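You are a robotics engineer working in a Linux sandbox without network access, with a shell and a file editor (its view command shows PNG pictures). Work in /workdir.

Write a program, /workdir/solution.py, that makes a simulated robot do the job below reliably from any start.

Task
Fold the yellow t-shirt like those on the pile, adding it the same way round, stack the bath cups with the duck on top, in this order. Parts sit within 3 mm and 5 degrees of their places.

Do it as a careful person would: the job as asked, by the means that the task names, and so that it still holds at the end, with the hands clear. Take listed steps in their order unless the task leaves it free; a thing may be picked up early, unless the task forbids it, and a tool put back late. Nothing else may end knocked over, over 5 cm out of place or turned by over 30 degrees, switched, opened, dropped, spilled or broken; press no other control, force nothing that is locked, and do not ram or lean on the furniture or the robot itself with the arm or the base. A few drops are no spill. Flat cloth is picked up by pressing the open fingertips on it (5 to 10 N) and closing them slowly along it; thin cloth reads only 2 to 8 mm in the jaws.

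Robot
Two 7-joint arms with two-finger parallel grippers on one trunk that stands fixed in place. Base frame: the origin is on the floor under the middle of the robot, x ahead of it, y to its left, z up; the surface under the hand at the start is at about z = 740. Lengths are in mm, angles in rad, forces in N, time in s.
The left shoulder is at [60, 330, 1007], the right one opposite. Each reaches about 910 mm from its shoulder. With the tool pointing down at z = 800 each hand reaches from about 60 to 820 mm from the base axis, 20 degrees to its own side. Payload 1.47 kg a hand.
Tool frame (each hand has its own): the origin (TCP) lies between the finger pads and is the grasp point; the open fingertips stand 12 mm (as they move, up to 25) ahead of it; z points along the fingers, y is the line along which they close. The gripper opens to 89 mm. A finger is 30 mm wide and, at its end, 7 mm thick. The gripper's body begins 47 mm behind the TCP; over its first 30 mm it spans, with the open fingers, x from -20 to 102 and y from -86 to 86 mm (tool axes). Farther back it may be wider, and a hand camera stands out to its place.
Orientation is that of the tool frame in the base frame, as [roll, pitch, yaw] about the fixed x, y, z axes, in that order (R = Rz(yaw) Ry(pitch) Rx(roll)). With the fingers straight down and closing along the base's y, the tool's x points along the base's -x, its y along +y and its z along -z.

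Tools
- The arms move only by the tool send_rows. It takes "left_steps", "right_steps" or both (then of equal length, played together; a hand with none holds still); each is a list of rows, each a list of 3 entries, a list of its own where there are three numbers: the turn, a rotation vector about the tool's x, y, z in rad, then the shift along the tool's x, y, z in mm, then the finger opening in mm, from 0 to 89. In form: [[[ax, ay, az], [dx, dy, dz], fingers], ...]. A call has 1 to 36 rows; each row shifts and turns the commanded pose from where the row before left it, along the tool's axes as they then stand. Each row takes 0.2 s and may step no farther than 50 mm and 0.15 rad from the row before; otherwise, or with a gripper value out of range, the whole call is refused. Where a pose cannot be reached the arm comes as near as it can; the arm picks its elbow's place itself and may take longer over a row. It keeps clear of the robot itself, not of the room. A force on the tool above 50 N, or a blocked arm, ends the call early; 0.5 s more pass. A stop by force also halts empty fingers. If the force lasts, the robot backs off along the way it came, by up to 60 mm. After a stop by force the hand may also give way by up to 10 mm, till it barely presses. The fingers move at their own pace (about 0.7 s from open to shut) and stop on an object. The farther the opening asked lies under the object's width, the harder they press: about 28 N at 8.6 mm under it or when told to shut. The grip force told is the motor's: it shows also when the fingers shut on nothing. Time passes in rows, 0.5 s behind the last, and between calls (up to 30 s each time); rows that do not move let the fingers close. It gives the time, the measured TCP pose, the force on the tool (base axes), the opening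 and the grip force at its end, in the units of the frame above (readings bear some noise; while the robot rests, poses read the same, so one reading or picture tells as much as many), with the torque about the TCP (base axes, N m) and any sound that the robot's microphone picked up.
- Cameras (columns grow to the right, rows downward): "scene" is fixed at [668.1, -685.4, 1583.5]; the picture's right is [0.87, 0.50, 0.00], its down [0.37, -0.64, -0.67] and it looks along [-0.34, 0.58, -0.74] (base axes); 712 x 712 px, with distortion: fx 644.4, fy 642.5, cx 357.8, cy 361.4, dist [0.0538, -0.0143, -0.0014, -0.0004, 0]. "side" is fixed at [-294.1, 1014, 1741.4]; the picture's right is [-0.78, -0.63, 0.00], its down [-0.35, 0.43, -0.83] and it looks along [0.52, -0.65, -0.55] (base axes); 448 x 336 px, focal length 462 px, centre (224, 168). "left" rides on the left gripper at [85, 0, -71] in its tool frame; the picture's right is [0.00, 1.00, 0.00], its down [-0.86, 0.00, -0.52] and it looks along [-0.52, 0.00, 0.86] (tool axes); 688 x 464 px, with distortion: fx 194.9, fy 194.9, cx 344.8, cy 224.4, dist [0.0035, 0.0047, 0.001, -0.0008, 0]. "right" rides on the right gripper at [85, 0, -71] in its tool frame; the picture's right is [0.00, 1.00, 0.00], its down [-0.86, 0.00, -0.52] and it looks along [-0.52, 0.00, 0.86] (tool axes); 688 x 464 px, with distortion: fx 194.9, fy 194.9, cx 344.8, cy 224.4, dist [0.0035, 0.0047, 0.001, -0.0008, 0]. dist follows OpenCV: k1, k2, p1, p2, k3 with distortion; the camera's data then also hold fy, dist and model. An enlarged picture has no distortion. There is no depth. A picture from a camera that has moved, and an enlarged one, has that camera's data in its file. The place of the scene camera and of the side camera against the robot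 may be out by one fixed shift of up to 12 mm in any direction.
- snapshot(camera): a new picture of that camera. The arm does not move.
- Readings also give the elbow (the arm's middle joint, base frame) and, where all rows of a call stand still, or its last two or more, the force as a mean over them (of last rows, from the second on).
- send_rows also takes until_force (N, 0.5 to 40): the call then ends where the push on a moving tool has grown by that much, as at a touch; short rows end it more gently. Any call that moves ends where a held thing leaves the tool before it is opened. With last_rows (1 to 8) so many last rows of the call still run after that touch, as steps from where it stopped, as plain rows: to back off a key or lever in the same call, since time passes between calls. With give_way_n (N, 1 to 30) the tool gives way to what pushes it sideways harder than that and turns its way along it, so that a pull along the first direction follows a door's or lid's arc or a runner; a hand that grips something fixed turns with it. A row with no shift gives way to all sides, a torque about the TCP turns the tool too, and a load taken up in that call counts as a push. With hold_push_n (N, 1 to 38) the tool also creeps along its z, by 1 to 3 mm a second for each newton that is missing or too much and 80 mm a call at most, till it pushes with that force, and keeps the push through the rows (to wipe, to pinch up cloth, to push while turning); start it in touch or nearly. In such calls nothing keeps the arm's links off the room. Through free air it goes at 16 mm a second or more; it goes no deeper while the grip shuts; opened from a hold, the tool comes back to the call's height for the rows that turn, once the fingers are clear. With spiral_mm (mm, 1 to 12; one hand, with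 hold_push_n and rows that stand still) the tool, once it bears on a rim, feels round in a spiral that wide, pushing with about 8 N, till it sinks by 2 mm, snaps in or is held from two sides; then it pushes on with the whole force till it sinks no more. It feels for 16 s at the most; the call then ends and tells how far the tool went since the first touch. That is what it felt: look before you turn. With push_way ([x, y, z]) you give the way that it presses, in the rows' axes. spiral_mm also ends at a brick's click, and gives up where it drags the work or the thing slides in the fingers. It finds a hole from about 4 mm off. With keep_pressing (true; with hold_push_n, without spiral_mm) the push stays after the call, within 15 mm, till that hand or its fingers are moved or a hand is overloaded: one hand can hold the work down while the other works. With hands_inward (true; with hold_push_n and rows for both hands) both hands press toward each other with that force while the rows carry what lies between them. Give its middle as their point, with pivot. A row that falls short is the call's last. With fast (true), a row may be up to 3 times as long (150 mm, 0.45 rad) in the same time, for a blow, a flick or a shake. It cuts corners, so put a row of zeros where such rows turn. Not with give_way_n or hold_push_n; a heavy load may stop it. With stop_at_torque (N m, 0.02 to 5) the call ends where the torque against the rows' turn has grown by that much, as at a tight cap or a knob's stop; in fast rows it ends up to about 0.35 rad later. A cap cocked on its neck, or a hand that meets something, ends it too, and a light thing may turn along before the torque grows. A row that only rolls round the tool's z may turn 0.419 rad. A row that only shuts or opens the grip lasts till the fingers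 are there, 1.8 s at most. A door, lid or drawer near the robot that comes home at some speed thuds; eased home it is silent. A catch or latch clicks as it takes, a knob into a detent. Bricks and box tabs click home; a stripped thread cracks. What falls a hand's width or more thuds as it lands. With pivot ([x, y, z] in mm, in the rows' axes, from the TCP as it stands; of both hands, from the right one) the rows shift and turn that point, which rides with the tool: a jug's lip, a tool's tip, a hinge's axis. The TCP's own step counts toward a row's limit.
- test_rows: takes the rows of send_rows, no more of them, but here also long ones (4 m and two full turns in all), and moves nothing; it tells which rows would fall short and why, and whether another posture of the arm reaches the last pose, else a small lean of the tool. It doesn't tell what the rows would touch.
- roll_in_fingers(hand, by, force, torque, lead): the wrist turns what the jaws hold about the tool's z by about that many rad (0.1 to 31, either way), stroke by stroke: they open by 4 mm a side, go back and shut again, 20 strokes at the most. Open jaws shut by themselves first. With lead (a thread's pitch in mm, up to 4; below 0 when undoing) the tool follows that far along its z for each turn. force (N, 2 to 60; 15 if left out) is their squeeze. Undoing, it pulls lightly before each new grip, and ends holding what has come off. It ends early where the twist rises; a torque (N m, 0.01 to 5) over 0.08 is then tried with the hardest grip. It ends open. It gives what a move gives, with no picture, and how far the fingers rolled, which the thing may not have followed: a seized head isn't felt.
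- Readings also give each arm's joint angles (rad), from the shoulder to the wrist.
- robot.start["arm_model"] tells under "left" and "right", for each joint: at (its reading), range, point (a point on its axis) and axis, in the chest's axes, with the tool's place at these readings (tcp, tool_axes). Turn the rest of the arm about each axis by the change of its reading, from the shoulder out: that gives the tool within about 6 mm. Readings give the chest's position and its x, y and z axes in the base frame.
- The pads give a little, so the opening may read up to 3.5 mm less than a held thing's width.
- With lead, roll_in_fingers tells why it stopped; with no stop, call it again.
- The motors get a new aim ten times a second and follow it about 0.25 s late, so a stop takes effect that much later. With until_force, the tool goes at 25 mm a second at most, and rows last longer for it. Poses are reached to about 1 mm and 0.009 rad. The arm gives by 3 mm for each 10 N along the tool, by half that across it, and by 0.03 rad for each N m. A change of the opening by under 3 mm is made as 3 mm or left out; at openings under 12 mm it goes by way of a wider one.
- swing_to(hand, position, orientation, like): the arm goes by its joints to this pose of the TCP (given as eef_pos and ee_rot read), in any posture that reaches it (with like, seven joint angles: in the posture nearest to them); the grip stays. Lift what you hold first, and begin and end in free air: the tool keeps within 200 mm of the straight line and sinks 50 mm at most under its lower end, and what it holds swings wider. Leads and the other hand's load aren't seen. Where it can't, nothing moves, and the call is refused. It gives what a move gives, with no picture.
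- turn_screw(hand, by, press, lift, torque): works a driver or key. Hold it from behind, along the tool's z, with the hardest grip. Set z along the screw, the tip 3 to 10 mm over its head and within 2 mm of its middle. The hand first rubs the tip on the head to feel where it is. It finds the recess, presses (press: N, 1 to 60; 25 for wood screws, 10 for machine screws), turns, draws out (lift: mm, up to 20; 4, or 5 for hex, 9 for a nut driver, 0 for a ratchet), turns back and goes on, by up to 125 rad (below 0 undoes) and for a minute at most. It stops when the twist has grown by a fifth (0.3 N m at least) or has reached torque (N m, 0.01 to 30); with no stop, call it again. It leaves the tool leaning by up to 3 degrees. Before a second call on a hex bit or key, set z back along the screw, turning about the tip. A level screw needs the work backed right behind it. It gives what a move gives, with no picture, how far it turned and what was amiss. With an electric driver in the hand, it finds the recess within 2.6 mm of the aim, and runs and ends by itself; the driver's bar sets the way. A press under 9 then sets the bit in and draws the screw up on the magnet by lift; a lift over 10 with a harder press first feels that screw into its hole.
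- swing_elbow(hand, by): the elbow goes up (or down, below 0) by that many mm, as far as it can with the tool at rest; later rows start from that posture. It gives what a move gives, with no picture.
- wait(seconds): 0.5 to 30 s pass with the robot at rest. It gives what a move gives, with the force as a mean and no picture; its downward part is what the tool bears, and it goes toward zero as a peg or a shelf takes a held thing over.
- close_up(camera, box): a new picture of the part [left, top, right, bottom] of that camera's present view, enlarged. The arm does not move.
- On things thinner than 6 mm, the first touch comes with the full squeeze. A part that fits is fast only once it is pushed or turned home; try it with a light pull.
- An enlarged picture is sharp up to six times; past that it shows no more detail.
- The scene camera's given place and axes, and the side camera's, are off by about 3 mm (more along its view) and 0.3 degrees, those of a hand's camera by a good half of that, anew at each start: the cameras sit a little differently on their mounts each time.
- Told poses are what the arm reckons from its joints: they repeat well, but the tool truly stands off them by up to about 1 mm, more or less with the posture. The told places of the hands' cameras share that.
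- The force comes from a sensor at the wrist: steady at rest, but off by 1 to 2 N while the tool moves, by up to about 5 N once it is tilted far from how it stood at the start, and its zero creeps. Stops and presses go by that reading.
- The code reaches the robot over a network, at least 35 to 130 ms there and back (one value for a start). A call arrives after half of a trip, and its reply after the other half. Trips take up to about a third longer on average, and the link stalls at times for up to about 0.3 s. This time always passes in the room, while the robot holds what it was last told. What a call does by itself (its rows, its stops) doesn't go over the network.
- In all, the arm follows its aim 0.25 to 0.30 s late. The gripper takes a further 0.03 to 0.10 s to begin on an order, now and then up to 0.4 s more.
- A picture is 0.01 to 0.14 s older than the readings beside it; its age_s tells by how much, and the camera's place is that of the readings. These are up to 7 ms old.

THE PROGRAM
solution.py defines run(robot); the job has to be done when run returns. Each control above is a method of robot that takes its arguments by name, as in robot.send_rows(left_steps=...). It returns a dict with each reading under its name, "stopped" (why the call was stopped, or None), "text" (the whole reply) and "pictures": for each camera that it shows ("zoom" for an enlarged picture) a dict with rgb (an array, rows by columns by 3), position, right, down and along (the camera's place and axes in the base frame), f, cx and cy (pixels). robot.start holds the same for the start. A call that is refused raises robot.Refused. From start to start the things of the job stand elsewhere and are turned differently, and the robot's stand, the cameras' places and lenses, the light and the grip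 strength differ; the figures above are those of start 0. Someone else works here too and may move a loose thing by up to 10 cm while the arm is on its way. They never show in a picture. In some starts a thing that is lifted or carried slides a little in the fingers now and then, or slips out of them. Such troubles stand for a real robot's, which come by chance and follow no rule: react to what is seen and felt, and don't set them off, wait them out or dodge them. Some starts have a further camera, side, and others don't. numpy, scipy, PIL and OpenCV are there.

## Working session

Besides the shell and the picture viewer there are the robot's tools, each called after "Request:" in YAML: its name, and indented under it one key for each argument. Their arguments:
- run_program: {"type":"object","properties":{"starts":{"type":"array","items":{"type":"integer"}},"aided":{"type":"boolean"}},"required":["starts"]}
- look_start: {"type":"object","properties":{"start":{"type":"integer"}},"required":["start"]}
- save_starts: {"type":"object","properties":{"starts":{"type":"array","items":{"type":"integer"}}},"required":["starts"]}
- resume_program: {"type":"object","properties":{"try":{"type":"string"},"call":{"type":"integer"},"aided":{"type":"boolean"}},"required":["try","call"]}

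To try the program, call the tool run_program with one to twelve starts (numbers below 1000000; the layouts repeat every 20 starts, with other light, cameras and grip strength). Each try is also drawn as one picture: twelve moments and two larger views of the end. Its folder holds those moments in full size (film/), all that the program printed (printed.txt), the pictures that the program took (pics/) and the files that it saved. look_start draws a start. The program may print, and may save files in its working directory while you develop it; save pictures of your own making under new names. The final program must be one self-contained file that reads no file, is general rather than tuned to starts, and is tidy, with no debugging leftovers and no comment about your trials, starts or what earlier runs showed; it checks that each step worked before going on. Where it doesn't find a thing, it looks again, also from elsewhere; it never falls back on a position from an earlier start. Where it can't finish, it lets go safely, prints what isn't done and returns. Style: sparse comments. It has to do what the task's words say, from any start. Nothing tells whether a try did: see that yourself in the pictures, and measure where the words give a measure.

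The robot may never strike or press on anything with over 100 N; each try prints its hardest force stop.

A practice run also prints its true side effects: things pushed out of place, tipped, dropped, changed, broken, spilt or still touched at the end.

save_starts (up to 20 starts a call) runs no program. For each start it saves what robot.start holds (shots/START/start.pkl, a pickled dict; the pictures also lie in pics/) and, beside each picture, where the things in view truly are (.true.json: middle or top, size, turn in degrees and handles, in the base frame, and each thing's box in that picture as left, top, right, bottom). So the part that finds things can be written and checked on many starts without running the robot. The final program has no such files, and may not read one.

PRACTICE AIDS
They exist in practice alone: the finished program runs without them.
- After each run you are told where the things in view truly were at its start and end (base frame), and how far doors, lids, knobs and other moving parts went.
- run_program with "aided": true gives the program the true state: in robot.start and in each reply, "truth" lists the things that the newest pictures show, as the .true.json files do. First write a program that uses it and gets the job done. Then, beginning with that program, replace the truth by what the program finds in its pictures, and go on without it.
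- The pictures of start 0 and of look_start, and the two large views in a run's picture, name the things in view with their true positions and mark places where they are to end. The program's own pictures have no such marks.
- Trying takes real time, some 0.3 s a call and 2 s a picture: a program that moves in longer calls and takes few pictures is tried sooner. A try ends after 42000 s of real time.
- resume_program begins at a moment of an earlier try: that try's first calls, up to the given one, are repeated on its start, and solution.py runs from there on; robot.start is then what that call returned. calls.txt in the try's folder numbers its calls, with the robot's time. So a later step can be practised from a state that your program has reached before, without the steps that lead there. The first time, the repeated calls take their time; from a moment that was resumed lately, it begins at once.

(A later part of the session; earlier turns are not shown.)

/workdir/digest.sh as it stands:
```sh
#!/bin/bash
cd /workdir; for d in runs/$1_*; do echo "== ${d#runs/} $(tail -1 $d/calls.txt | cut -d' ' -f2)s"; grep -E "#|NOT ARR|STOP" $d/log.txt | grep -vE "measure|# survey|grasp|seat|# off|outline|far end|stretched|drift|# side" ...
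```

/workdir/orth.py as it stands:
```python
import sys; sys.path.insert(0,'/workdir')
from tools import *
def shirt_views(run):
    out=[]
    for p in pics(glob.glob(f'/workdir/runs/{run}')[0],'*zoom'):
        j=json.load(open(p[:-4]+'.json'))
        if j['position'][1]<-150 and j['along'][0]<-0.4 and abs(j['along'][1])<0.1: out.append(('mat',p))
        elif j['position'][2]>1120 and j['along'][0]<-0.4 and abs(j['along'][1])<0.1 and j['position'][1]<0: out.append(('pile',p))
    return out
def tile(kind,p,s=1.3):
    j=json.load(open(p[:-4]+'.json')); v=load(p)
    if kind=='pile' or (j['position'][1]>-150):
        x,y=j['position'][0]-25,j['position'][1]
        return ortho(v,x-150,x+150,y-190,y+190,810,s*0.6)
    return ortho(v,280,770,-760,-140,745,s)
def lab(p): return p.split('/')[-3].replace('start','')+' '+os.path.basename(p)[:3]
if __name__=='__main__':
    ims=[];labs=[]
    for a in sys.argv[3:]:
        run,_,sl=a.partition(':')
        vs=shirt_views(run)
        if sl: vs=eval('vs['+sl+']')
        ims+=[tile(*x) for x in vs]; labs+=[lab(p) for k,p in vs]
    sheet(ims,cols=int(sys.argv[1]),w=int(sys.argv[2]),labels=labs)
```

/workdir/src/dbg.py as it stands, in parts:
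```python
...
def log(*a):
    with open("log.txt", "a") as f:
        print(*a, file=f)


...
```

Request:
run_program:
  starts: [3,6,9,11,12,13,14,15,16,17,18,19]
  aided: true

```text
start 3: the program ran to its end; ended at 496 s after 263 calls; force stops 0; side effects: none; picture: runs/032_start3/film.png
truly, at the start (base frame, mm): yellow t-shirt middle [412.0, -392.0, 773.0], its own corners (two of the hem, then the upper outer ends) [[467.0, -362.0, 742.0], [420.0, -375.0, 742.0], [335.0, -342.0, 744.0], [445.0, -494.0, 741.0]], the middle of its top edge [334.0, -435.0, 750.0], 24% lying open; orange bath cup middle [359.0, 221.0, 756.0], turned 93.0 degrees; green bath cup middle [628.0, 88.0, 756.0], turned 115.0 degrees; teal bath cup middle [581.0, 168.0, 756.0], turned 91.0 degrees; blue bath cup middle [407.0, 0.0, 756.0], turned 62.0 degrees; purple bath cup middle [688.0, 217.0, 756.0], turned 122.0 degrees; toy duck middle [465.0, 208.0, 760.0], turned -59.0 degrees; red bath cup middle [500.0, 130.0, 756.0], turned 90.0 degrees; folded pink t-shirt middle [580.0, -60.0, 790.0], turned -100.0 degrees; folded cream t-shirt middle [580.0, -75.0, 770.0], turned -99.0 degrees; folded blue t-shirt middle [586.0, -71.0, 750.0], turned -102.0 degrees; red square bottle middle [485.0, 525.0, 792.0], turned -87.0 degrees
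truly, at the end (base frame, mm): yellow t-shirt middle [566.0, -56.0, 812.0], its own corners (two of the hem, then the upper outer ends) [[654.0, -14.0, 803.0], [604.0, -111.0, 802.0], [585.0, -46.0, 810.0], [577.0, -79.0, 812.0]], the middle of its top edge [660.0, -72.0, 802.0], 32% lying open; orange bath cup middle [501.0, 130.0, 786.0], turned 59.0 degrees; green bath cup middle [500.0, 130.0, 816.0], turned -1.0 degrees; teal bath cup middle [500.0, 131.0, 846.0], turned 56.0 degrees; blue bath cup middle [500.0, 130.0, 876.0], turned 146.0 degrees; purple bath cup middle [500.0, 131.0, 906.0], turned 79.0 degrees; toy duck middle [500.0, 130.0, 943.0], turned 41.0 degrees; red bath cup middle [500.0, 130.0, 756.0], turned 90.0 degrees; red square bottle middle [485.0, 525.0, 792.0], turned -87.0 degrees

start 6: the program ran to its end; ended at 435 s after 249 calls; force stops 0; side effects: none; picture: runs/032_start6/film.png
truly, at the start (base frame, mm): yellow t-shirt middle [424.0, -397.0, 762.0], its own corners (two of the hem, then the upper outer ends) [[397.0, -444.0, 742.0], [367.0, -384.0, 742.0], [395.0, -349.0, 741.0], [491.0, -475.0, 741.0]], the middle of its top edge [417.0, -368.0, 770.0], 28% lying open; orange bath cup middle [362.0, 220.0, 756.0], turned 88.0 degrees; green bath cup middle [649.0, 159.0, 756.0], turned 100.0 degrees; teal bath cup middle [578.0, 204.0, 756.0], turned 92.0 degrees; blue bath cup middle [401.0, 141.0, 756.0], turned 75.0 degrees; purple bath cup middle [756.0, 105.0, 756.0], turned 80.0 degrees; toy duck middle [441.0, 224.0, 760.0], turned -63.0 degrees; red bath cup middle [500.0, 130.0, 756.0], turned 90.0 degrees; folded pink t-shirt middle [468.0, -34.0, 790.0], turned -72.0 degrees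; folded cream t-shirt middle [472.0, -36.0, 770.0], turned -71.0 degrees; folded blue t-shirt middle [476.0, -28.0, 750.0], turned -74.0 degrees; red square bottle middle [485.0, 525.0, 792.0], turned -87.0 degrees
truly, at the end (base frame, mm): yellow t-shirt middle [450.0, -34.0, 811.0], its own corners (two of the hem, then the upper outer ends) [[508.0, 62.0, 808.0], [505.0, -72.0, 802.0], [463.0, -1.0, 810.0], [475.0, -48.0, 809.0]], the middle of its top edge [536.0, 10.0, 802.0], 30% lying open; orange bath cup middle [500.0, 130.0, 786.0], turned 55.0 degrees; green bath cup middle [500.0, 130.0, 816.0], turned 64.0 degrees; teal bath cup middle [501.0, 131.0, 846.0], turned 46.0 degrees; blue bath cup middle [500.0, 131.0, 876.0], turned -27.0 degrees; purple bath cup middle [500.0, 130.0, 906.0], turned 45.0 degrees; toy duck middle [501.0, 130.0, 943.0], turned -143.0 degrees; red bath cup middle [500.0, 130.0, 756.0], turned 90.0 degrees; red square bottle middle [485.0, 525.0, 792.0], turned -87.0 degrees; folded pink t-shirt middle [468.0, -34.0, 790.0], turned -72.0 degrees; folded cream t-shirt middle [472.0, -36.0, 770.0], turned -71.0 degrees

start 9: the program ran to its end; ended at 288 s after 136 calls; force stops 0; side effects: none; picture: runs/032_start9/film.png
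truly, at the start (base frame, mm): yellow t-shirt middle [416.0, -413.0, 762.0], its own corners (two of the hem, then the upper outer ends) [[443.0, -366.0, 742.0], [473.0, -426.0, 742.0], [445.0, -461.0, 741.0], [350.0, -334.0, 741.0]], the middle of its top edge [423.0, -442.0, 770.0], 28% lying open; orange bath cup middle [349.0, 219.0, 756.0], turned 92.0 degrees; green bath cup middle [698.0, 21.0, 756.0], turned 122.0 degrees; teal bath cup middle [568.0, 223.0, 756.0], turned 120.0 degrees; blue bath cup middle [364.0, 123.0, 756.0], turned 114.0 degrees; purple bath cup middle [716.0, 99.0, 756.0], turned 71.0 degrees; toy duck middle [441.0, 214.0, 760.0], turned -52.0 degrees; folded pink t-shirt middle [511.0, -57.0, 790.0], turned -84.0 degrees; red bath cup middle [500.0, 130.0, 756.0], turned 90.0 degrees; folded cream t-shirt middle [515.0, -60.0, 770.0], turned -82.0 degrees; folded blue t-shirt middle [520.0, -55.0, 750.0], turned -85.0 degrees
truly, at the end (base frame, mm): yellow t-shirt middle [496.0, -50.0, 810.0], its own corners (two of the hem, then the upper outer ends) [[569.0, 26.0, 804.0], [562.0, -144.0, 789.0], [518.0, -28.0, 810.0], [514.0, -68.0, 805.0]], the middle of its top edge [592.0, -28.0, 802.0], 33% lying open; orange bath cup middle [349.0, 219.0, 756.0], turned 92.0 degrees; green bath cup middle [698.0, 21.0, 756.0], turned 122.0 degrees; teal bath cup middle [568.0, 223.0, 756.0], turned 120.0 degrees; blue bath cup middle [364.0, 123.0, 756.0], turned 114.0 degrees; purple bath cup middle [716.0, 99.0, 756.0], turned 71.0 degrees; toy duck middle [441.0, 214.0, 760.0], turned -52.0 degrees; red bath cup middle [500.0, 130.0, 756.0], turned 90.0 degrees; red square bottle middle [485.0, 525.0, 792.0], turned -87.0 degrees
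Not done: the shirt is not folded on the pile and the cups are not stacked: practice stop

start 11: the program ran to its end; ended at 678 s after 313 calls; force stops 0; side effects: none; picture: runs/032_start11/film.png
truly, at the start (base frame, mm): yellow t-shirt middle [412.0, -392.0, 773.0], its own corners (two of the hem, then the upper outer ends) [[467.0, -362.0, 742.0], [420.0, -375.0, 742.0], [335.0, -342.0, 744.0], [445.0, -494.0, 741.0]], the middle of its top edge [334.0, -435.0, 750.0], 24% lying open; orange bath cup middle [364.0, 208.0, 756.0], turned 72.0 degrees; green bath cup middle [740.0, 58.0, 756.0], turned 74.0 degrees; teal bath cup middle [661.0, 102.0, 756.0], turned 116.0 degrees; blue bath cup middle [361.0, 62.0, 756.0], turned 74.0 degrees; purple bath cup middle [684.0, 219.0, 756.0], turned 127.0 degrees; toy duck middle [483.0, 220.0, 760.0], turned -49.0 degrees; red bath cup middle [500.0, 130.0, 756.0], turned 90.0 degrees; folded pink t-shirt middle [629.0, -114.0, 790.0], turned -54.0 degrees; folded cream t-shirt middle [633.0, -121.0, 770.0], turned -53.0 degrees; folded blue t-shirt middle [634.0, -113.0, 750.0], turned -56.0 degrees; red square bottle middle [485.0, 525.0, 792.0], turned -87.0 degrees
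truly, at the end (base frame, mm): yellow t-shirt middle [620.0, -117.0, 811.0], its own corners (two of the hem, then the upper outer ends) [[651.0, -23.0, 802.0], [715.0, -124.0, 810.0], [611.0, -85.0, 817.0], [643.0, -135.0, 805.0]], the middle of its top edge [693.0, -62.0, 802.0], 30% lying open; orange bath cup middle [500.0, 130.0, 786.0], turned 41.0 degrees; green bath cup middle [500.0, 130.0, 816.0], turned 28.0 degrees; teal bath cup middle [500.0, 130.0, 846.0], turned 98.0 degrees; blue bath cup middle [500.0, 131.0, 876.0], turned 63.0 degrees; purple bath cup middle [500.0, 130.0, 906.0], turned 84.0 degrees; toy duck middle [499.0, 131.0, 943.0], turned -146.0 degrees; red bath cup middle [500.0, 130.0, 756.0], turned 90.0 degrees; red square bottle middle [485.0, 525.0, 792.0], turned -87.0 degrees

start 12: the program ran to its end; ended at 294 s after 136 calls; force stops 0; side effects: none; picture: runs/032_start12/film.png
truly, at the start (base frame, mm): yellow t-shirt middle [416.0, -413.0, 762.0], its own corners (two of the hem, then the upper outer ends) [[443.0, -366.0, 742.0], [473.0, -426.0, 742.0], [445.0, -461.0, 741.0], [350.0, -334.0, 741.0]], the middle of its top edge [423.0, -442.0, 770.0], 28% lying open; orange bath cup middle [376.0, 199.0, 756.0], turned 82.0 degrees; green bath cup middle [630.0, 135.0, 756.0], turned 107.0 degrees; teal bath cup middle [531.0, 205.0, 756.0], turned 86.0 degrees; blue bath cup middle [420.0, 47.0, 756.0], turned 114.0 degrees; purple bath cup middle [716.0, 210.0, 756.0], turned 67.0 degrees; toy duck middle [460.0, 230.0, 760.0], turned -60.0 degrees; red bath cup middle [500.0, 130.0, 756.0], turned 90.0 degrees; folded pink t-shirt middle [588.0, -94.0, 790.0], turned -65.0 degrees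; folded cream t-shirt middle [592.0, -97.0, 770.0], turned -64.0 degrees; folded blue t-shirt middle [594.0, -88.0, 750.0], turned -66.0 degrees
truly, at the end (base frame, mm): yellow t-shirt middle [573.0, -99.0, 810.0], its own corners (two of the hem, then the upper outer ends) [[623.0, 5.0, 813.0], [654.0, -165.0, 799.0], [588.0, -60.0, 812.0], [599.0, -111.0, 807.0]], the middle of its top edge [660.0, -53.0, 802.0], 33% lying open; orange bath cup middle [376.0, 199.0, 756.0], turned 82.0 degrees; green bath cup middle [630.0, 135.0, 756.0], turned 107.0 degrees; teal bath cup middle [531.0, 205.0, 756.0], turned 86.0 degrees; blue bath cup middle [420.0, 47.0, 756.0], turned 114.0 degrees; purple bath cup middle [716.0, 210.0, 756.0], turned 67.0 degrees; toy duck middle [460.0, 230.0, 760.0], turned -60.0 degrees; red bath cup middle [500.0, 130.0, 756.0], turned 90.0 degrees; red square bottle middle [485.0, 525.0, 792.0], turned -87.0 degrees
Not done: the shirt is not folded on the pile and the cups are not stacked: practice stop

start 13: the program ran to its end; ended at 510 s after 251 calls; force stops 0; side effects: none; picture: runs/032_start13/film.png
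truly, at the start (base frame, mm): yellow t-shirt middle [428.0, -417.0, 773.0], its own corners (two of the hem, then the upper outer ends) [[373.0, -448.0, 742.0], [420.0, -435.0, 742.0], [505.0, -468.0, 744.0], [396.0, -316.0, 741.0]], the middle of its top edge [506.0, -375.0, 750.0], 24% lying open; orange bath cup middle [365.0, 206.0, 756.0], turned 76.0 degrees; green bath cup middle [593.0, 29.0, 756.0], turned 89.0 degrees; teal bath cup middle [562.0, 226.0, 756.0], turned 74.0 degrees; blue bath cup middle [375.0, 56.0, 756.0], turned 87.0 degrees; purple bath cup middle [674.0, 176.0, 756.0], turned 99.0 degrees; toy duck middle [479.0, 216.0, 760.0], turned -55.0 degrees; folded pink t-shirt middle [603.0, -121.0, 790.0], turned -105.0 degrees; folded cream t-shirt middle [602.0, -138.0, 770.0], turned -104.0 degrees; red bath cup middle [500.0, 130.0, 756.0], turned 90.0 degrees; folded blue t-shirt middle [608.0, -133.0, 750.0], turned -107.0 degrees
truly, at the end (base frame, mm): yellow t-shirt middle [589.0, -114.0, 813.0], its own corners (two of the hem, then the upper outer ends) [[687.0, -100.0, 802.0], [619.0, -201.0, 802.0], [619.0, -95.0, 819.0], [584.0, -141.0, 813.0]], the middle of its top edge [683.0, -129.0, 804.0], 30% lying open; orange bath cup middle [501.0, 130.0, 786.0], turned 48.0 degrees; green bath cup middle [501.0, 130.0, 816.0], turned -34.0 degrees; teal bath cup middle [501.0, 130.0, 846.0], turned 18.0 degrees; blue bath cup middle [500.0, 130.0, 876.0], turned 76.0 degrees; purple bath cup middle [500.0, 130.0, 906.0], turned 60.0 degrees; toy duck middle [500.0, 131.0, 943.0], turned -150.0 degrees; red bath cup middle [500.0, 130.0, 756.0], turned 90.0 degrees; red square bottle middle [485.0, 525.0, 792.0], turned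 -87.0 degrees; folded pink t-shirt middle [603.0, -121.0, 790.0], turned -105.0 degrees

start 14: the program ran to its end; ended at 439 s after 196 calls; force stops 0; side effects: none; picture: runs/032_start14/film.png
truly, at the start (base frame, mm): yellow t-shirt middle [424.0, -397.0, 762.0], its own corners (two of the hem, then the upper outer ends) [[397.0, -444.0, 742.0], [367.0, -384.0, 742.0], [395.0, -349.0, 741.0], [491.0, -475.0, 741.0]], the middle of its top edge [417.0, -368.0, 770.0], 28% lying open; orange bath cup middle [368.0, 207.0, 756.0], turned 88.0 degrees; green bath cup middle [721.0, 148.0, 756.0], turned 110.0 degrees; teal bath cup middle [626.0, 159.0, 756.0], turned 100.0 degrees; blue bath cup middle [356.0, 136.0, 756.0], turned 87.0 degrees; purple bath cup middle [673.0, 238.0, 756.0], turned 97.0 degrees; toy duck middle [570.0, 234.0, 760.0], turned -59.0 degrees; folded pink t-shirt middle [584.0, -59.0, 790.0], turned -71.0 degrees; red square bottle middle [485.0, 525.0, 792.0], turned -87.0 degrees; folded cream t-shirt middle [588.0, -61.0, 770.0], turned -70.0 degrees; pump spout middle [488.0, 603.0, 751.0], turned 25.0 degrees; folded blue t-shirt middle [592.0, -53.0, 750.0], turned -73.0 degrees; pump spout middle [484.0, 685.0, 751.0], turned 10.0 degrees; blue square bottle middle [575.0, 525.0, 792.0], turned -84.0 degrees; pump spout middle [478.0, 768.0, 751.0], turned -15.0 degrees; bottle caddy middle [590.0, 710.0, 757.0], turned -90.0 degrees
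truly, at the end (base frame, mm): yellow t-shirt middle [523.0, -280.0, 751.0], its own corners (two of the hem, then the upper outer ends) [[481.0, -392.0, 742.0], [636.0, -357.0, 747.0], [495.0, -284.0, 749.0], [550.0, -282.0, 754.0]], the middle of its top edge [537.0, -359.0, 742.0], 33% lying open; orange bath cup middle [368.0, 207.0, 756.0], turned 88.0 degrees; green bath cup middle [721.0, 148.0, 756.0], turned 110.0 degrees; teal bath cup middle [626.0, 159.0, 756.0], turned 100.0 degrees; blue bath cup middle [356.0, 136.0, 756.0], turned 87.0 degrees; purple bath cup middle [673.0, 238.0, 756.0], turned 97.0 degrees; toy duck middle [570.0, 234.0, 760.0], turned -59.0 degrees; red bath cup middle [500.0, 130.0, 756.0], turned 90.0 degrees; red square bottle middle [485.0, 525.0, 792.0], turned -87.0 degrees
Not done: the shirt is not folded on the pile and the cups are not stacked: a fold has gone wrong

start 15: the program ran to its end; ended at 438 s after 233 calls; force stops 0; side effects: none; picture: runs/032_start15/film.png
truly, at the start (base frame, mm): yellow t-shirt middle [412.0, -392.0, 773.0], its own corners (two of the hem, then the upper outer ends) [[467.0, -362.0, 742.0], [420.0, -375.0, 742.0], [335.0, -342.0, 744.0], [445.0, -494.0, 741.0]], the middle of its top edge [334.0, -435.0, 750.0], 24% lying open; orange bath cup middle [365.0, 220.0, 756.0], turned 93.0 degrees; green bath cup middle [728.0, 149.0, 756.0], turned 117.0 degrees; teal bath cup middle [653.0, 108.0, 756.0], turned 91.0 degrees; blue bath cup middle [394.0, 129.0, 756.0], turned 81.0 degrees; purple bath cup middle [572.0, 134.0, 756.0], turned 119.0 degrees; toy duck middle [564.0, 216.0, 760.0], turned -65.0 degrees; red square bottle middle [485.0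, 525.0, 792.0], turned -87.0 degrees; pump spout middle [484.0, 685.0, 751.0], turned 10.0 degrees; pump spout middle [488.0, 603.0, 751.0], turned 25.0 degrees; folded pink t-shirt middle [470.0, -38.0, 790.0], turned -87.0 degrees; blue square bottle middle [575.0, 525.0, 792.0], turned -84.0 degrees; folded cream t-shirt middle [474.0, -43.0, 770.0], turned -86.0 degrees; pump spout middle [478.0, 768.0, 751.0], turned -15.0 degrees; bottle caddy middle [590.0, 710.0, 757.0], turned -90.0 degrees; folded blue t-shirt middle [479.0, -39.0, 750.0], turned -89.0 degrees
truly, at the end (base frame, mm): yellow t-shirt middle [461.0, -39.0, 812.0], its own corners (two of the hem, then the upper outer ends) [[548.0, 21.0, 808.0], [536.0, -90.0, 807.0], [481.0, -10.0, 815.0], [470.0, -64.0, 811.0]], the middle of its top edge [553.0, -37.0, 802.0], 29% lying open; orange bath cup middle [500.0, 130.0, 786.0], turned 60.0 degrees; green bath cup middle [500.0, 129.0, 816.0], turned 77.0 degrees; teal bath cup middle [501.0, 129.0, 846.0], turned 59.0 degrees; blue bath cup middle [500.0, 129.0, 876.0], turned -28.0 degrees; purple bath cup middle [500.0, 129.0, 906.0], turned 66.0 degrees; toy duck middle [500.0, 130.0, 943.0], turned -141.0 degrees; red bath cup middle [500.0, 130.0, 756.0], turned 90.0 degrees; red square bottle middle [485.0, 525.0, 792.0], turned -87.0 degrees; folded pink t-shirt middle [470.0, -38.0, 790.0], turned -87.0 degrees

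start 16: the program ran to its end; ended at 199 s after 88 calls; force stops 0; side effects: none; picture: runs/032_start16/film.png
truly, at the start (base frame, mm): yellow t-shirt middle [424.0, -397.0, 762.0], its own corners (two of the hem, then the upper outer ends) [[397.0, -444.0, 742.0], [367.0, -384.0, 742.0], [395.0, -349.0, 741.0], [491.0, -475.0, 741.0]], the middle of its top edge [417.0, -368.0, 770.0], 28% lying open; orange bath cup middle [368.0, 216.0, 756.0], turned 96.0 degrees; green bath cup middle [717.0, 0.0, 756.0], turned 92.0 degrees; teal bath cup middle [603.0, 156.0, 756.0], turned 76.0 degrees; blue bath cup middle [374.0, 90.0, 756.0], turned 68.0 degrees; purple bath cup middle [566.0, 235.0, 756.0], turned 91.0 degrees; toy duck middle [480.0, 219.0, 760.0], turned -53.0 degrees; red bath cup middle [500.0, 130.0, 756.0], turned 90.0 degrees; folded pink t-shirt middle [532.0, -22.0, 790.0], turned -83.0 degrees; folded cream t-shirt middle [537.0, -24.0, 770.0], turned -82.0 degrees; folded blue t-shirt middle [541.0, -19.0, 750.0], turned -85.0 degrees; red square bottle middle [485.0, 525.0, 792.0], turned -87.0 degrees
truly, at the end (base frame, mm): yellow t-shirt middle [523.0, -382.0, 748.0], its own corners (two of the hem, then the upper outer ends) [[463.0, -222.0, 752.0], [507.0, -217.0, 758.0], [524.0, -461.0, 758.0], [574.0, -445.0, 761.0]], the middle of its top edge [562.0, -534.0, 742.0], 54% lying open; orange bath cup middle [368.0, 216.0, 756.0], turned 96.0 degrees; green bath cup middle [717.0, 0.0, 756.0], turned 92.0 degrees; teal bath cup middle [603.0, 156.0, 756.0], turned 76.0 degrees; blue bath cup middle [374.0, 90.0, 756.0], turned 68.0 degrees; purple bath cup middle [566.0, 235.0, 756.0], turned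 91.0 degrees; toy duck middle [480.0, 219.0, 760.0], turned -53.0 degrees; red bath cup middle [500.0, 130.0, 756.0], turned 90.0 degrees; red square bottle middle [485.0, 525.0, 792.0], turned -87.0 degrees; folded pink t-shirt middle [532.0, -22.0, 790.0], turned -83.0 degrees
Not done: the shirt is not folded on the pile and the cups are not stacked: a hand does not get to the cloth

start 17: the program ran to its end; ended at 420 s after 184 calls; force stops 0; side effects: none; picture: runs/032_start17/film.png
truly, at the start (base frame, mm): yellow t-shirt middle [428.0, -417.0, 773.0], its own corners (two of the hem, then the upper outer ends) [[373.0, -448.0, 742.0], [420.0, -435.0, 742.0], [505.0, -468.0, 744.0], [396.0, -316.0, 741.0]], the middle of its top edge [506.0, -375.0, 750.0], 24% lying open; orange bath cup middle [351.0, 202.0, 756.0], turned 92.0 degrees; green bath cup middle [699.0, 92.0, 756.0], turned 90.0 degrees; teal bath cup middle [575.0, 125.0, 756.0], turned 82.0 degrees; blue bath cup middle [358.0, 88.0, 756.0], turned 109.0 degrees; purple bath cup middle [647.0, 216.0, 756.0], turned 111.0 degrees; toy duck middle [511.0, 235.0, 760.0], turned -69.0 degrees; folded pink t-shirt middle [484.0, -69.0, 790.0], turned -112.0 degrees; folded cream t-shirt middle [482.0, -84.0, 770.0], turned -111.0 degrees; folded blue t-shirt middle [489.0, -79.0, 750.0], turned -113.0 degrees; red square bottle middle [485.0, 525.0, 792.0], turned -87.0 degrees; pump spout middle [484.0, 685.0, 751.0], turned 10.0 degrees; pump spout middle [488.0, 603.0, 751.0], turned 25.0 degrees; blue square bottle middle [575.0, 525.0, 792.0], turned -84.0 degrees; pump spout middle [478.0, 768.0, 751.0], turned -15.0 degrees; bottle caddy middle [590.0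, 710.0, 757.0], turned -90.0 degrees
truly, at the end (base frame, mm): yellow t-shirt middle [467.0, -59.0, 811.0], its own corners (two of the hem, then the upper outer ends) [[556.0, -32.0, 806.0], [465.0, -145.0, 801.0], [501.0, -39.0, 815.0], [471.0, -91.0, 805.0]], the middle of its top edge [567.0, -83.0, 802.0], 32% lying open; orange bath cup middle [351.0, 202.0, 756.0], turned 92.0 degrees; green bath cup middle [699.0, 92.0, 756.0], turned 90.0 degrees; teal bath cup middle [575.0, 125.0, 756.0], turned 82.0 degrees; blue bath cup middle [358.0, 88.0, 756.0], turned 109.0 degrees; purple bath cup middle [647.0, 216.0, 756.0], turned 111.0 degrees; toy duck middle [511.0, 235.0, 760.0], turned -69.0 degrees; red bath cup middle [500.0, 130.0, 756.0], turned 90.0 degrees; red square bottle middle [485.0, 525.0, 792.0], turned -87.0 degrees
Not done: the shirt is not folded on the pile and the cups are not stacked: practice stop

start 18: the program ran to its end; ended at 422 s after 232 calls; force stops 0; side effects: none; picture: runs/032_start18/film.png
truly, at the start (base frame, mm): yellow t-shirt middle [416.0, -413.0, 762.0], its own corners (two of the hem, then the upper outer ends) [[443.0, -366.0, 742.0], [473.0, -426.0, 742.0], [445.0, -461.0, 741.0], [350.0, -335.0, 741.0]], the middle of its top edge [423.0, -442.0, 770.0], 28% lying open; orange bath cup middle [365.0, 193.0, 756.0], turned 99.0 degrees; green bath cup middle [674.0, 22.0, 756.0], turned 111.0 degrees; teal bath cup middle [596.0, 114.0, 756.0], turned 59.0 degrees; blue bath cup middle [392.0, 87.0, 756.0], turned 90.0 degrees; purple bath cup middle [600.0, 204.0, 756.0], turned 93.0 degrees; toy duck middle [459.0, 224.0, 760.0], turned -82.0 degrees; folded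 pink t-shirt middle [449.0, -52.0, 790.0], turned -86.0 degrees; folded cream t-shirt middle [453.0, -56.0, 770.0], turned -85.0 degrees; folded blue t-shirt middle [458.0, -51.0, 750.0], turned -88.0 degrees; red bath cup middle [500.0, 130.0, 756.0], turned 90.0 degrees
truly, at the end (base frame, mm): yellow t-shirt middle [437.0, -47.0, 812.0], its own corners (two of the hem, then the upper outer ends) [[520.0, 22.0, 801.0], [466.0, -133.0, 803.0], [463.0, -57.0, 809.0], [458.0, -58.0, 806.0]], the middle of its top edge [533.0, -30.0, 802.0], 32% lying open; orange bath cup middle [501.0, 130.0, 786.0], turned 70.0 degrees; green bath cup middle [500.0, 130.0, 816.0], turned 85.0 degrees; teal bath cup middle [501.0, 130.0, 846.0], turned 6.0 degrees; blue bath cup middle [500.0, 130.0, 876.0], turned -54.0 degrees; purple bath cup middle [500.0, 130.0, 906.0], turned 52.0 degrees; toy duck middle [500.0, 130.0, 943.0], turned -146.0 degrees; red bath cup middle [501.0, 130.0, 756.0], turned 90.0 degrees; red square bottle middle [485.0, 525.0, 792.0], turned -87.0 degrees; folded pink t-shirt middle [449.0, -52.0, 790.0], turned -86.0 degrees

start 19: the program ran to its end; ended at 449 s after 183 calls; force stops 0; side effects: none; picture: runs/032_start19/film.png
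truly, at the start (base frame, mm): yellow t-shirt middle [412.0, -392.0, 773.0], its own corners (two of the hem, then the upper outer ends) [[467.0, -362.0, 742.0], [420.0, -375.0, 742.0], [335.0, -342.0, 744.0], [445.0, -494.0, 741.0]], the middle of its top edge [334.0, -435.0, 750.0], 24% lying open; orange bath cup middle [367.0, 207.0, 756.0], turned 98.0 degrees; green bath cup middle [726.0, 167.0, 756.0], turned 112.0 degrees; teal bath cup middle [615.0, 122.0, 756.0], turned 59.0 degrees; blue bath cup middle [467.0, 46.0, 756.0], turned 86.0 degrees; purple bath cup middle [551.0, 223.0, 756.0], turned 78.0 degrees; toy duck middle [460.0, 220.0, 760.0], turned -37.0 degrees; red bath cup middle [500.0, 130.0, 756.0], turned 90.0 degrees; folded pink t-shirt middle [629.0, -104.0, 790.0], turned -91.0 degrees; folded cream t-shirt middle [631.0, -112.0, 770.0], turned -90.0 degrees; folded blue t-shirt middle [636.0, -108.0, 750.0], turned -93.0 degrees; red square bottle middle [485.0, 525.0, 792.0], turned -87.0 degrees
truly, at the end (base frame, mm): yellow t-shirt middle [613.0, -95.0, 810.0], its own corners (two of the hem, then the upper outer ends) [[694.0, -18.0, 798.0], [665.0, -194.0, 791.0], [632.0, -74.0, 810.0], [630.0, -127.0, 805.0]], the middle of its top edge [711.0, -91.0, 802.0], 35% lying open; orange bath cup middle [367.0, 207.0, 756.0], turned 98.0 degrees; green bath cup middle [726.0, 167.0, 756.0], turned 112.0 degrees; teal bath cup middle [615.0, 122.0, 756.0], turned 59.0 degrees; blue bath cup middle [467.0, 46.0, 756.0], turned 86.0 degrees; purple bath cup middle [551.0, 223.0, 756.0], turned 78.0 degrees; toy duck middle [460.0, 220.0, 760.0], turned -37.0 degrees; red bath cup middle [500.0, 130.0, 756.0], turned 90.0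 degrees; red square bottle middle [485.0, 525.0, 792.0], turned -87.0 degrees
Not done: the shirt is not folded on the pile and the cups are not stacked: practice stop
```

```bash
cd /workdir; ./digest.sh 032; python3 orth.py 5 300 $(for s in 3 6 11 13 15 18 9 12 17 19 14 16; do echo 032_start$s:-1:; done)
```

```text
== 032_start11 677.8s
23F|37F|49T|71T|65F|55F|69F|56F|65F|?87|87F|90T|?92|box 102 [160 343] 0.93|end [-75 77] 55 [165 174] 172|dragged 230 247 1.39|box 102 [159 179] 0.91|end [-79 79] 58 [86 90] 90|on pile [-2.21 -0.73] [3.14 0.85] out 9.18 motif [2.2 0.79] fill 0.98 0.0 -1.15|on pile [-2.71 -1.86] [2.63 2.49] out 8.06 motif [-0.86 1.52] fill 0.98 0.0 -1.15|
== 032_start12 294.4s
26F|62F|69F|?92|box 102 [168 339] 0.93|end [-82 84] 59 [168 168] 170|dragged 170 192 -2.56|box 109 [179 170] 0.93|end [-83 80] 59 [86 85] 85|on pile [-16 -2.66] [13 7.85] out 7.82 motif [2.67 -0.1] fill 0.94 0.0 2.86|on pile [-17 -3.65] [10 9.19] out 8.54 motif [2.9 3.01] fill 0.94 0.0 4.58|step 5 the shirt does not lie neatly on the pile|step 0 practice stop|
== 032_start13 510.0s
21F|58F|63F|63F|84T|?90|box 101 [153 337] 0.93|end [-73 55] 48 [170 169] 169|dragged 160 184 5.56|box 100 [152 186] 0.83|end [-76 76] 55 [83 90] 93|on pile [-1.73 0.06] [-1.88 8.75] out 7.12 motif [2.42 -1.76] fill 0.96 0.0 -1.72|on pile [-4.76 -1.86] [-0.23 9.61] out 8.06 motif [7.77 1.12] fill 0.95 0.0 -2.86|
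== 032_start14 439.0s
25F|62F|87T|?90|box 91 [186 337] 0.88|step 3 a fold has gone wrong|55F|36F|51F|79T|?90|box 98 [180 334] 0.9|end [-90 90] 59 [168 169] 167|dragged 160 183 12|box 102 [191 169] 0.93|step 4 a fold has gone wrong|
== 032_start15 437.5s
23F|69F|82T|?91|box 103 [159 338] 0.94|end [-72 71] 50 [171 164] 169|dragged 155 180 3.93|box 103 [157 172] 0.92|end [-77 77] 56 [85 85] 86|on pile [-4.21 -0.63] [-4.63 1.01] out 7.98 motif [-1.54 -2.24] fill 1.0 1124 -2.29|on pile [-1.97 -2.71] [-1.01 2.93] out 8.03 motif [-3.06 1.82] fill 1.0 1148 -2.29|
== 032_start16 199.0s
25F|70T|85T|?92|box 105 [154 337] 0.93|end [-69 63] 48 [170 169] 168|[2111|184.1] NOT ARRIVED L[ 436 -222  764] y3.46 l0.40 o29.3 R[ 524 -216  770] y3.42 l0.19 o30.0 e-520|step 3 a hand does not get to the cloth|[2118|188.0] NOT ARRIVED L[359 -74 961] y2.17 l0.04 o41.2 R[ 565 -417 1088] y3.13 l0.04 o88.3 e-520|box 105 [154 338] 0.93|end [-68 64] 48 [170 169] 169|[2126|193.2] NOT ARRIVED L[ 437 -222  765] y3.47 l0.40 o29.3 R[ 523 -215  770] y3.43 l0.19 o30.0 e-520|step 3 a hand does not get to the cloth|[2132|196.0] NOT ARRIVED L[ 375 -243 1045] y3.40 l0.42 o29.3 R[ 574 -194 1039] y3.41 l0.20 o30.0 e-397|
== 032_start17 420.4s
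20F|36F|68T|76T|86T|?88|88F|90T|?91|box 102 [166 341] 0.93|end [-78 80] 58 [167 172] 170|dragged 170 184 -6.0|box 106 [167 165] 0.9|end [-83 84] 59 [81 82] 82|on pile [-15 -1.96] [3.87 8.27] out 12 motif [-2.55 -2.65] fill 0.98 604 6.88|on pile [-19 -6.41] [4.62 11] out 11 motif [-0.93 4.77] fill 0.95 600 4.58|step 5 the shirt does not lie neatly on the pile|step 0 practice stop|
== 032_start18 422.3s
26F|66F|87T|?90|box 104 [170 347] 0.92|end [-83 75] 58 [173 160] 173|dragged 165 183 2.21|box 102 [168 173] 0.92|end [-81 84] 59 [86 85] 87|on pile [-10 -1.63] [13 1.13] out 11 motif [11 -8.84] fill 0.96 0.0 -1.72|on pile [-7.74 -7.5] [13 5.48] out 11 motif [7.44 0.33] fill 0.95 0.0 -1.72|
== 032_start19 448.6s
23F|67F|64F|69T|?89|89F|89T|?89|89F|91T|?91|box 103 [165 336] 0.95|end [-80 79] 58 [167 169] 168|dragged 155 172 0.92|box 104 [168 168] 0.93|end [-83 83] 59 [84 83] 84|on pile [-16 2.07] [16 6.05] out 8.11 motif [9.52 -4.73] fill 0.93 0.0 0.0|on pile [-16 -1.93] [14 9.5] out 8.3 motif [8.57 -0.92] fill 0.93 0.0 0.0|step 5 the shirt does not lie neatly on the pile|step 0 practice stop|
== 032_start3 496.4s
23F|69F|?80|80F|90T|?93|box 102 [169 346] 0.91|end [-75 66] 49 [175 163] 173|dragged 150 173 15|box 102 [168 174] 0.9|end [-84 83] 59 [85 82] 87|on pile [-5.28 0.46] [6.21 7.24] out 9.31 motif [-0.85 -2.9] fill 0.98 0.0 -0.57|on pile [-5.88 -2.24] [6.24 8.94] out 8.17 motif [1.1 0.86] fill 0.97 0.0 -0.57|
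== 032_start6 434.8s
25F|60F|85T|?91|box 100 [164 343] 0.92|end [-80 70] 54 [172 160] 172|dragged 145 156 -1.31|box 100 [166 179] 0.87|end [-82 84] 59 [86 88] 90|on pile [0.23 1.69] [16 7.25] out 8.26 motif [-7.99 0.92] fill 0.97 656 6.3|on pile [0.05 -2.72] [16 8.58] out 10 motif [-5.54 5.72] fill 0.98 984 4.01|
== 032_start9 288.4s
26F|66F|89T|?92|box 103 [165 345] 0.95|end [-81 77] 58 [171 169] 173|dragged 165 184 -3.29|box 102 [169 175] 0.93|end [-83 85] 59 [86 87] 87|on pile [-13 -5.25] [12 6.87] out 12 motif [8.83 -0.88] fill 0.96 2080 0.57|on pile [-13 -7.06] [12 6.47] out 11 motif [11 3.07] fill 0.95 1992 -1.72|step 5 the shirt does not lie neatly on the pile|step 0 practice stop|
```

View /workdir/v/a.jpg

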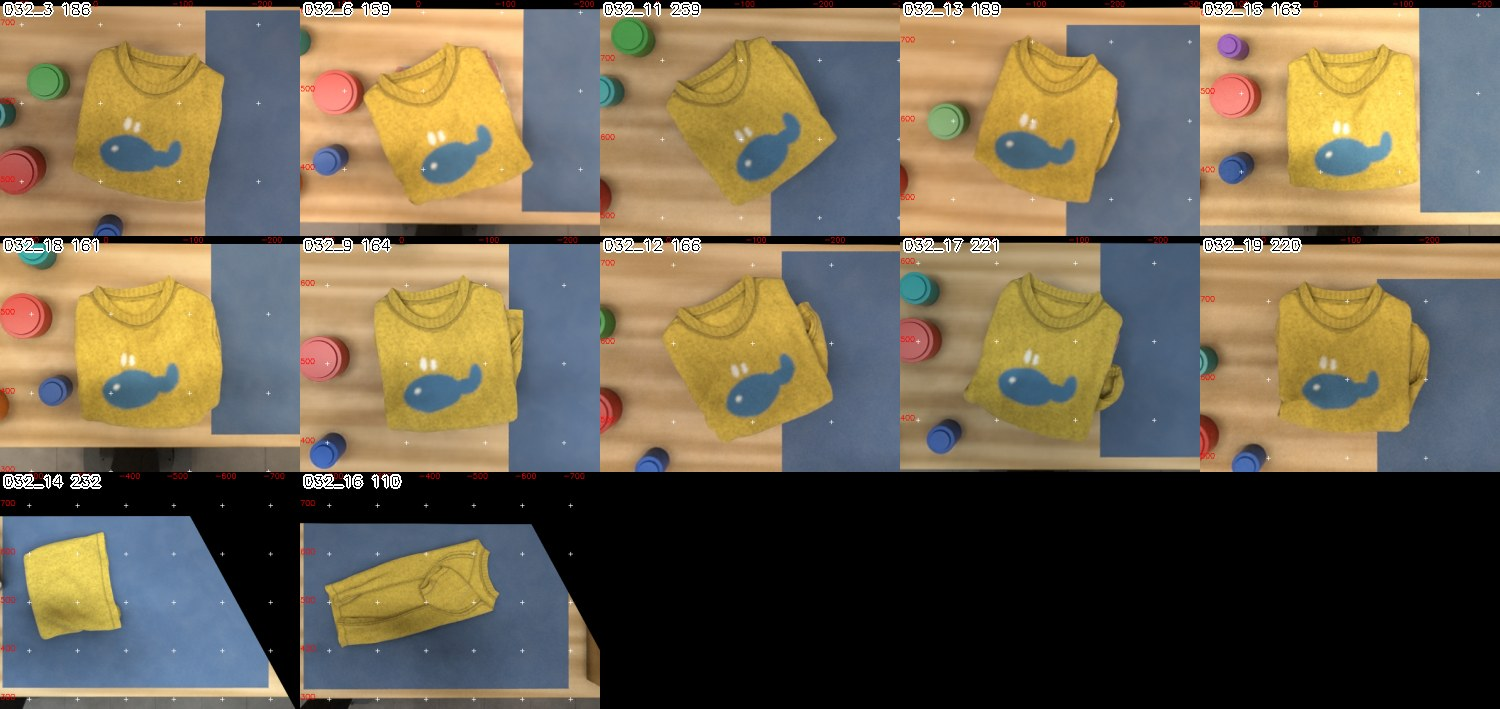

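```bash
cd /workdir && grep -A2 "NOT ARR" runs/032_start16/log.txt | cut -c1-330 | head -9; for r in 030 032; do for d in runs/${r}_*; do python3 - $d <<'EOF'
import sys,re
L=open(sys.argv[1]+'/log.txt').read().split('\n')
for i,l in enumerate(L):
    if '# side 1 ' in l:
        o=[x for x in L[i:i+12] if '# outline' in x][:2]
        p=[x for x in L[i:i+12] if 'pinch' in x][:2]
        if len(o)<2: continue
        o=[eval('('+x.split('outline ')[1].replace(']] [[',']], [[')+')') for x in o]
        o0=[x for x in L[i-2:i] if '# outline' in x][0]; o0=eval('('+o0.split('outline ')[1].replace(']] [[',']], [[')+')')
        print(sys.argv[1][5:].replace('start',''),'flat hem',o0[0][-1],'far1',[a[1] for a in o[0][0]][::2]+[o[0][0][-1][1]],'tip',round(o[0][1][1][0]),'| far2',[a[1] for a in o[1][0]][::2]+[o[1][0][-1][1]],'near',[a[0] for a in o[1][0]][::2]+[o[1][0][-1][0]],'tips',[round(a[0]) for a in o[1][1][:2]], re.search(r' l(\S+)',p[0]).group(1))
EOF
done; done; python3 orth.py 5 300 032_start14:-12: 032_start9:-8:-2 032_start13:-8:-5
```

```text
[2111|184.1] NOT ARRIVED L[ 436 -222  764] y3.46 l0.40 o29.3 f[ 2.5 17.3 -2.2] R[ 524 -216  770] y3.42 l0.19 o30.0 f[ -1.4 -17.1   2.8] e-520
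   q [1.07, 0.82, 0.03, 1.43, -0.55, 0.87, 1.76] [-0.88, 1.4, 1.55, 1.88, -1.26, 1.62, 0.72]
      ["left joints allow a turn about the tool's z of: [4.887, -1.92]", "right joints allow a turn about the tool's z of: [2.793, -3.84]"]
--
[2118|188.0] NOT ARRIVED L[359 -74 961] y2.17 l0.04 o41.2 f[0.  0.3 0.5] R[ 565 -417 1088] y3.13 l0.04 o88.3 f[0.9 0.1 0. ] e-520
   q [0.68, 0.13, 0.28, 1.83, -0.07, 1.22, 0.02] [-1.12, 1.0, 1.95, 1.37, -1.07, 2.02, 0.48]
      ["left joints allow a turn about the tool's z of: [3.142, -2.967]", "right joints allow a turn about the tool's z of: [2.967, -3.491]"]
--
[2126|193.2] NOT ARRIVED L[ 437 -222  765] y3.47 l0.40 o29.3 f[ 2.3 18.5 -2. ] R[ 523 -215  770] y3.43 l0.19 o30.0 f[ -2.  -17.7   2.8] e-520
030_0 flat hem [-132, 120] far1 [84, 85, 77, 74] tip 17 | far2 [85, 94, 91, 89] near [-68, -64, -56, -54] tips [-5, 33] 0.27
030_1 flat hem [-120, 134] far1 [76, 73, 64, 58] tip 11 | far2 [77, 80, 75, 71] near [-66, -63, -54, -51] tips [1, 24] 0.20
030_10 flat hem [-136, 114] far1 [70, 66, 58, 51] tip 24 | far2 [72, 76, 74, 69] near [-72, -67, -61, -60] tips [-2, 42] 0.20
030_13 flat hem [-124, 115] far1 [75, 76, 52, 49] tip -4 | far2 [77, 81, 60, 56] near [-73, -67, -62, -60] tips [-10, 2] 0.47
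030_2 flat hem [-124, 121] far1 [93, 93, 82, 75] tip 21 | far2 [94, 100, 94, 89] near [-62, -61, -54, -49] tips [-7, 35] 0.24
030_3 flat hem [-111, 127] far1 [86, 83, 71, 69] tip 20 | far2 [87, 85, 75, 75] near [-72, -71, -56, -52] tips [-12, 26] 0.20
030_4 flat hem [-131, 113] far1 [85, 80, 62, 61] tip 22 | far2 [86, 91, 79, 75] near [-67, -67, -57, -58] tips [-25, 54] 0.23
030_5 flat hem [-127, 119] far1 [77, 76, 64, 55] tip 10 | far2 [78, 82, 74, 66] near [-71, -69, -64, -60] tips [-26, 22] 0.42
030_6 flat hem [-127, 108] far1 [68, 67, 57, 50] tip 6 | far2 [70, 73, 68, 64] near [-77, -80, -65, -54] tips [-17, 24] 0.17
030_7 flat hem [-125, 123] far1 [89, 85, 70, 63] tip 10 | far2 [91, 94, 83, 77] near [-60, -59, -52, -51] tips [-16, 25] 0.42
030_8 flat hem [-132, 119] far1 [75, 76, 59, 53] tip 6 | far2 [77, 83, 76, 71] near [-76, -73, -67, -64] tips [-25, 18] 0.22
032_11 flat hem [-127, 119] far1 [74, 78, 73, 68] tip 26 | far2 [76, 84, 85, 82] near [-73, -75, -71, -69] tips [-37, 42] 0.53
032_12 flat hem [-130, 115] far1 [82, 82, 88, 89] tip 85 | far2 [83, 86, 94, 98] near [-79, -75, -73, -68] tips [-29, 89] 0.36
032_13 flat hem [-122, 102] far1 [78, 78, 59, 55] tip 12 | far2 [79, 83, 68, 62] near [-70, -71, -64, -64] tips [-43, 18] 0.41
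032_14 flat hem [-130, 110] far1 [82, 85, 83, 76] tip 60 | far2 [84, 93, 116, 120] near [-74, -73, -68, -67] tips [-26, 110] 0.33
032_14 flat hem [-126, 116] far1 [82, 84, 80, 74] tip 54 | far2 [84, 92, 107, 114] near [-78, -73, -72, -69] tips [-31, 98] 0.25
032_15 flat hem [-129, 117] far1 [77, 77, 72, 67] tip 20 | far2 [78, 78, 76, 70] near [-77, -79, -75, -70] tips [-20, 23] 0.22
032_16 flat hem [-135, 115] far1 [73, 73, 62, 57] tip 26 | far2 [74, 78, 71, 66] near [-75, -75, -71, -63] tips [-11, 33] 0.18
032_17 flat hem [-121, 112] far1 [80, 84, 87, 84] tip 63 | far2 [82, 91, 96, 92] near [-72, -70, -68, -65] tips [-31, 72] 0.30
032_18 flat hem [-124, 120] far1 [97, 96, 92, 90] tip 51 | far2 [97, 98, 93, 91] near [-68, -70, -67, -66] tips [-30, 54] 0.24
032_19 flat hem [-117, 119] far1 [92, 94, 92, 90] tip 65 | far2 [91, 98, 98, 96] near [-66, -66, -62, -61] tips [-24, 73] 0.35
032_3 flat hem [-129, 113] far1 [84, 85, 70, 61] tip 13 | far2 [88, 94, 84, 75] near [-74, -75, -71, -65] tips [-48, 26] 0.19
032_6 flat hem [-131, 114] far1 [75, 78, 70, 63] tip 30 | far2 [79, 88, 84, 79] near [-72, -72, -73, -72] tips [-34, 42] 0.22
032_9 flat hem [-125, 124] far1 [93, 95, 89, 86] tip 44 | far2 [93, 101, 101, 97] near [-66, -63, -61, -60] tips [-19, 57] 0.24
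```

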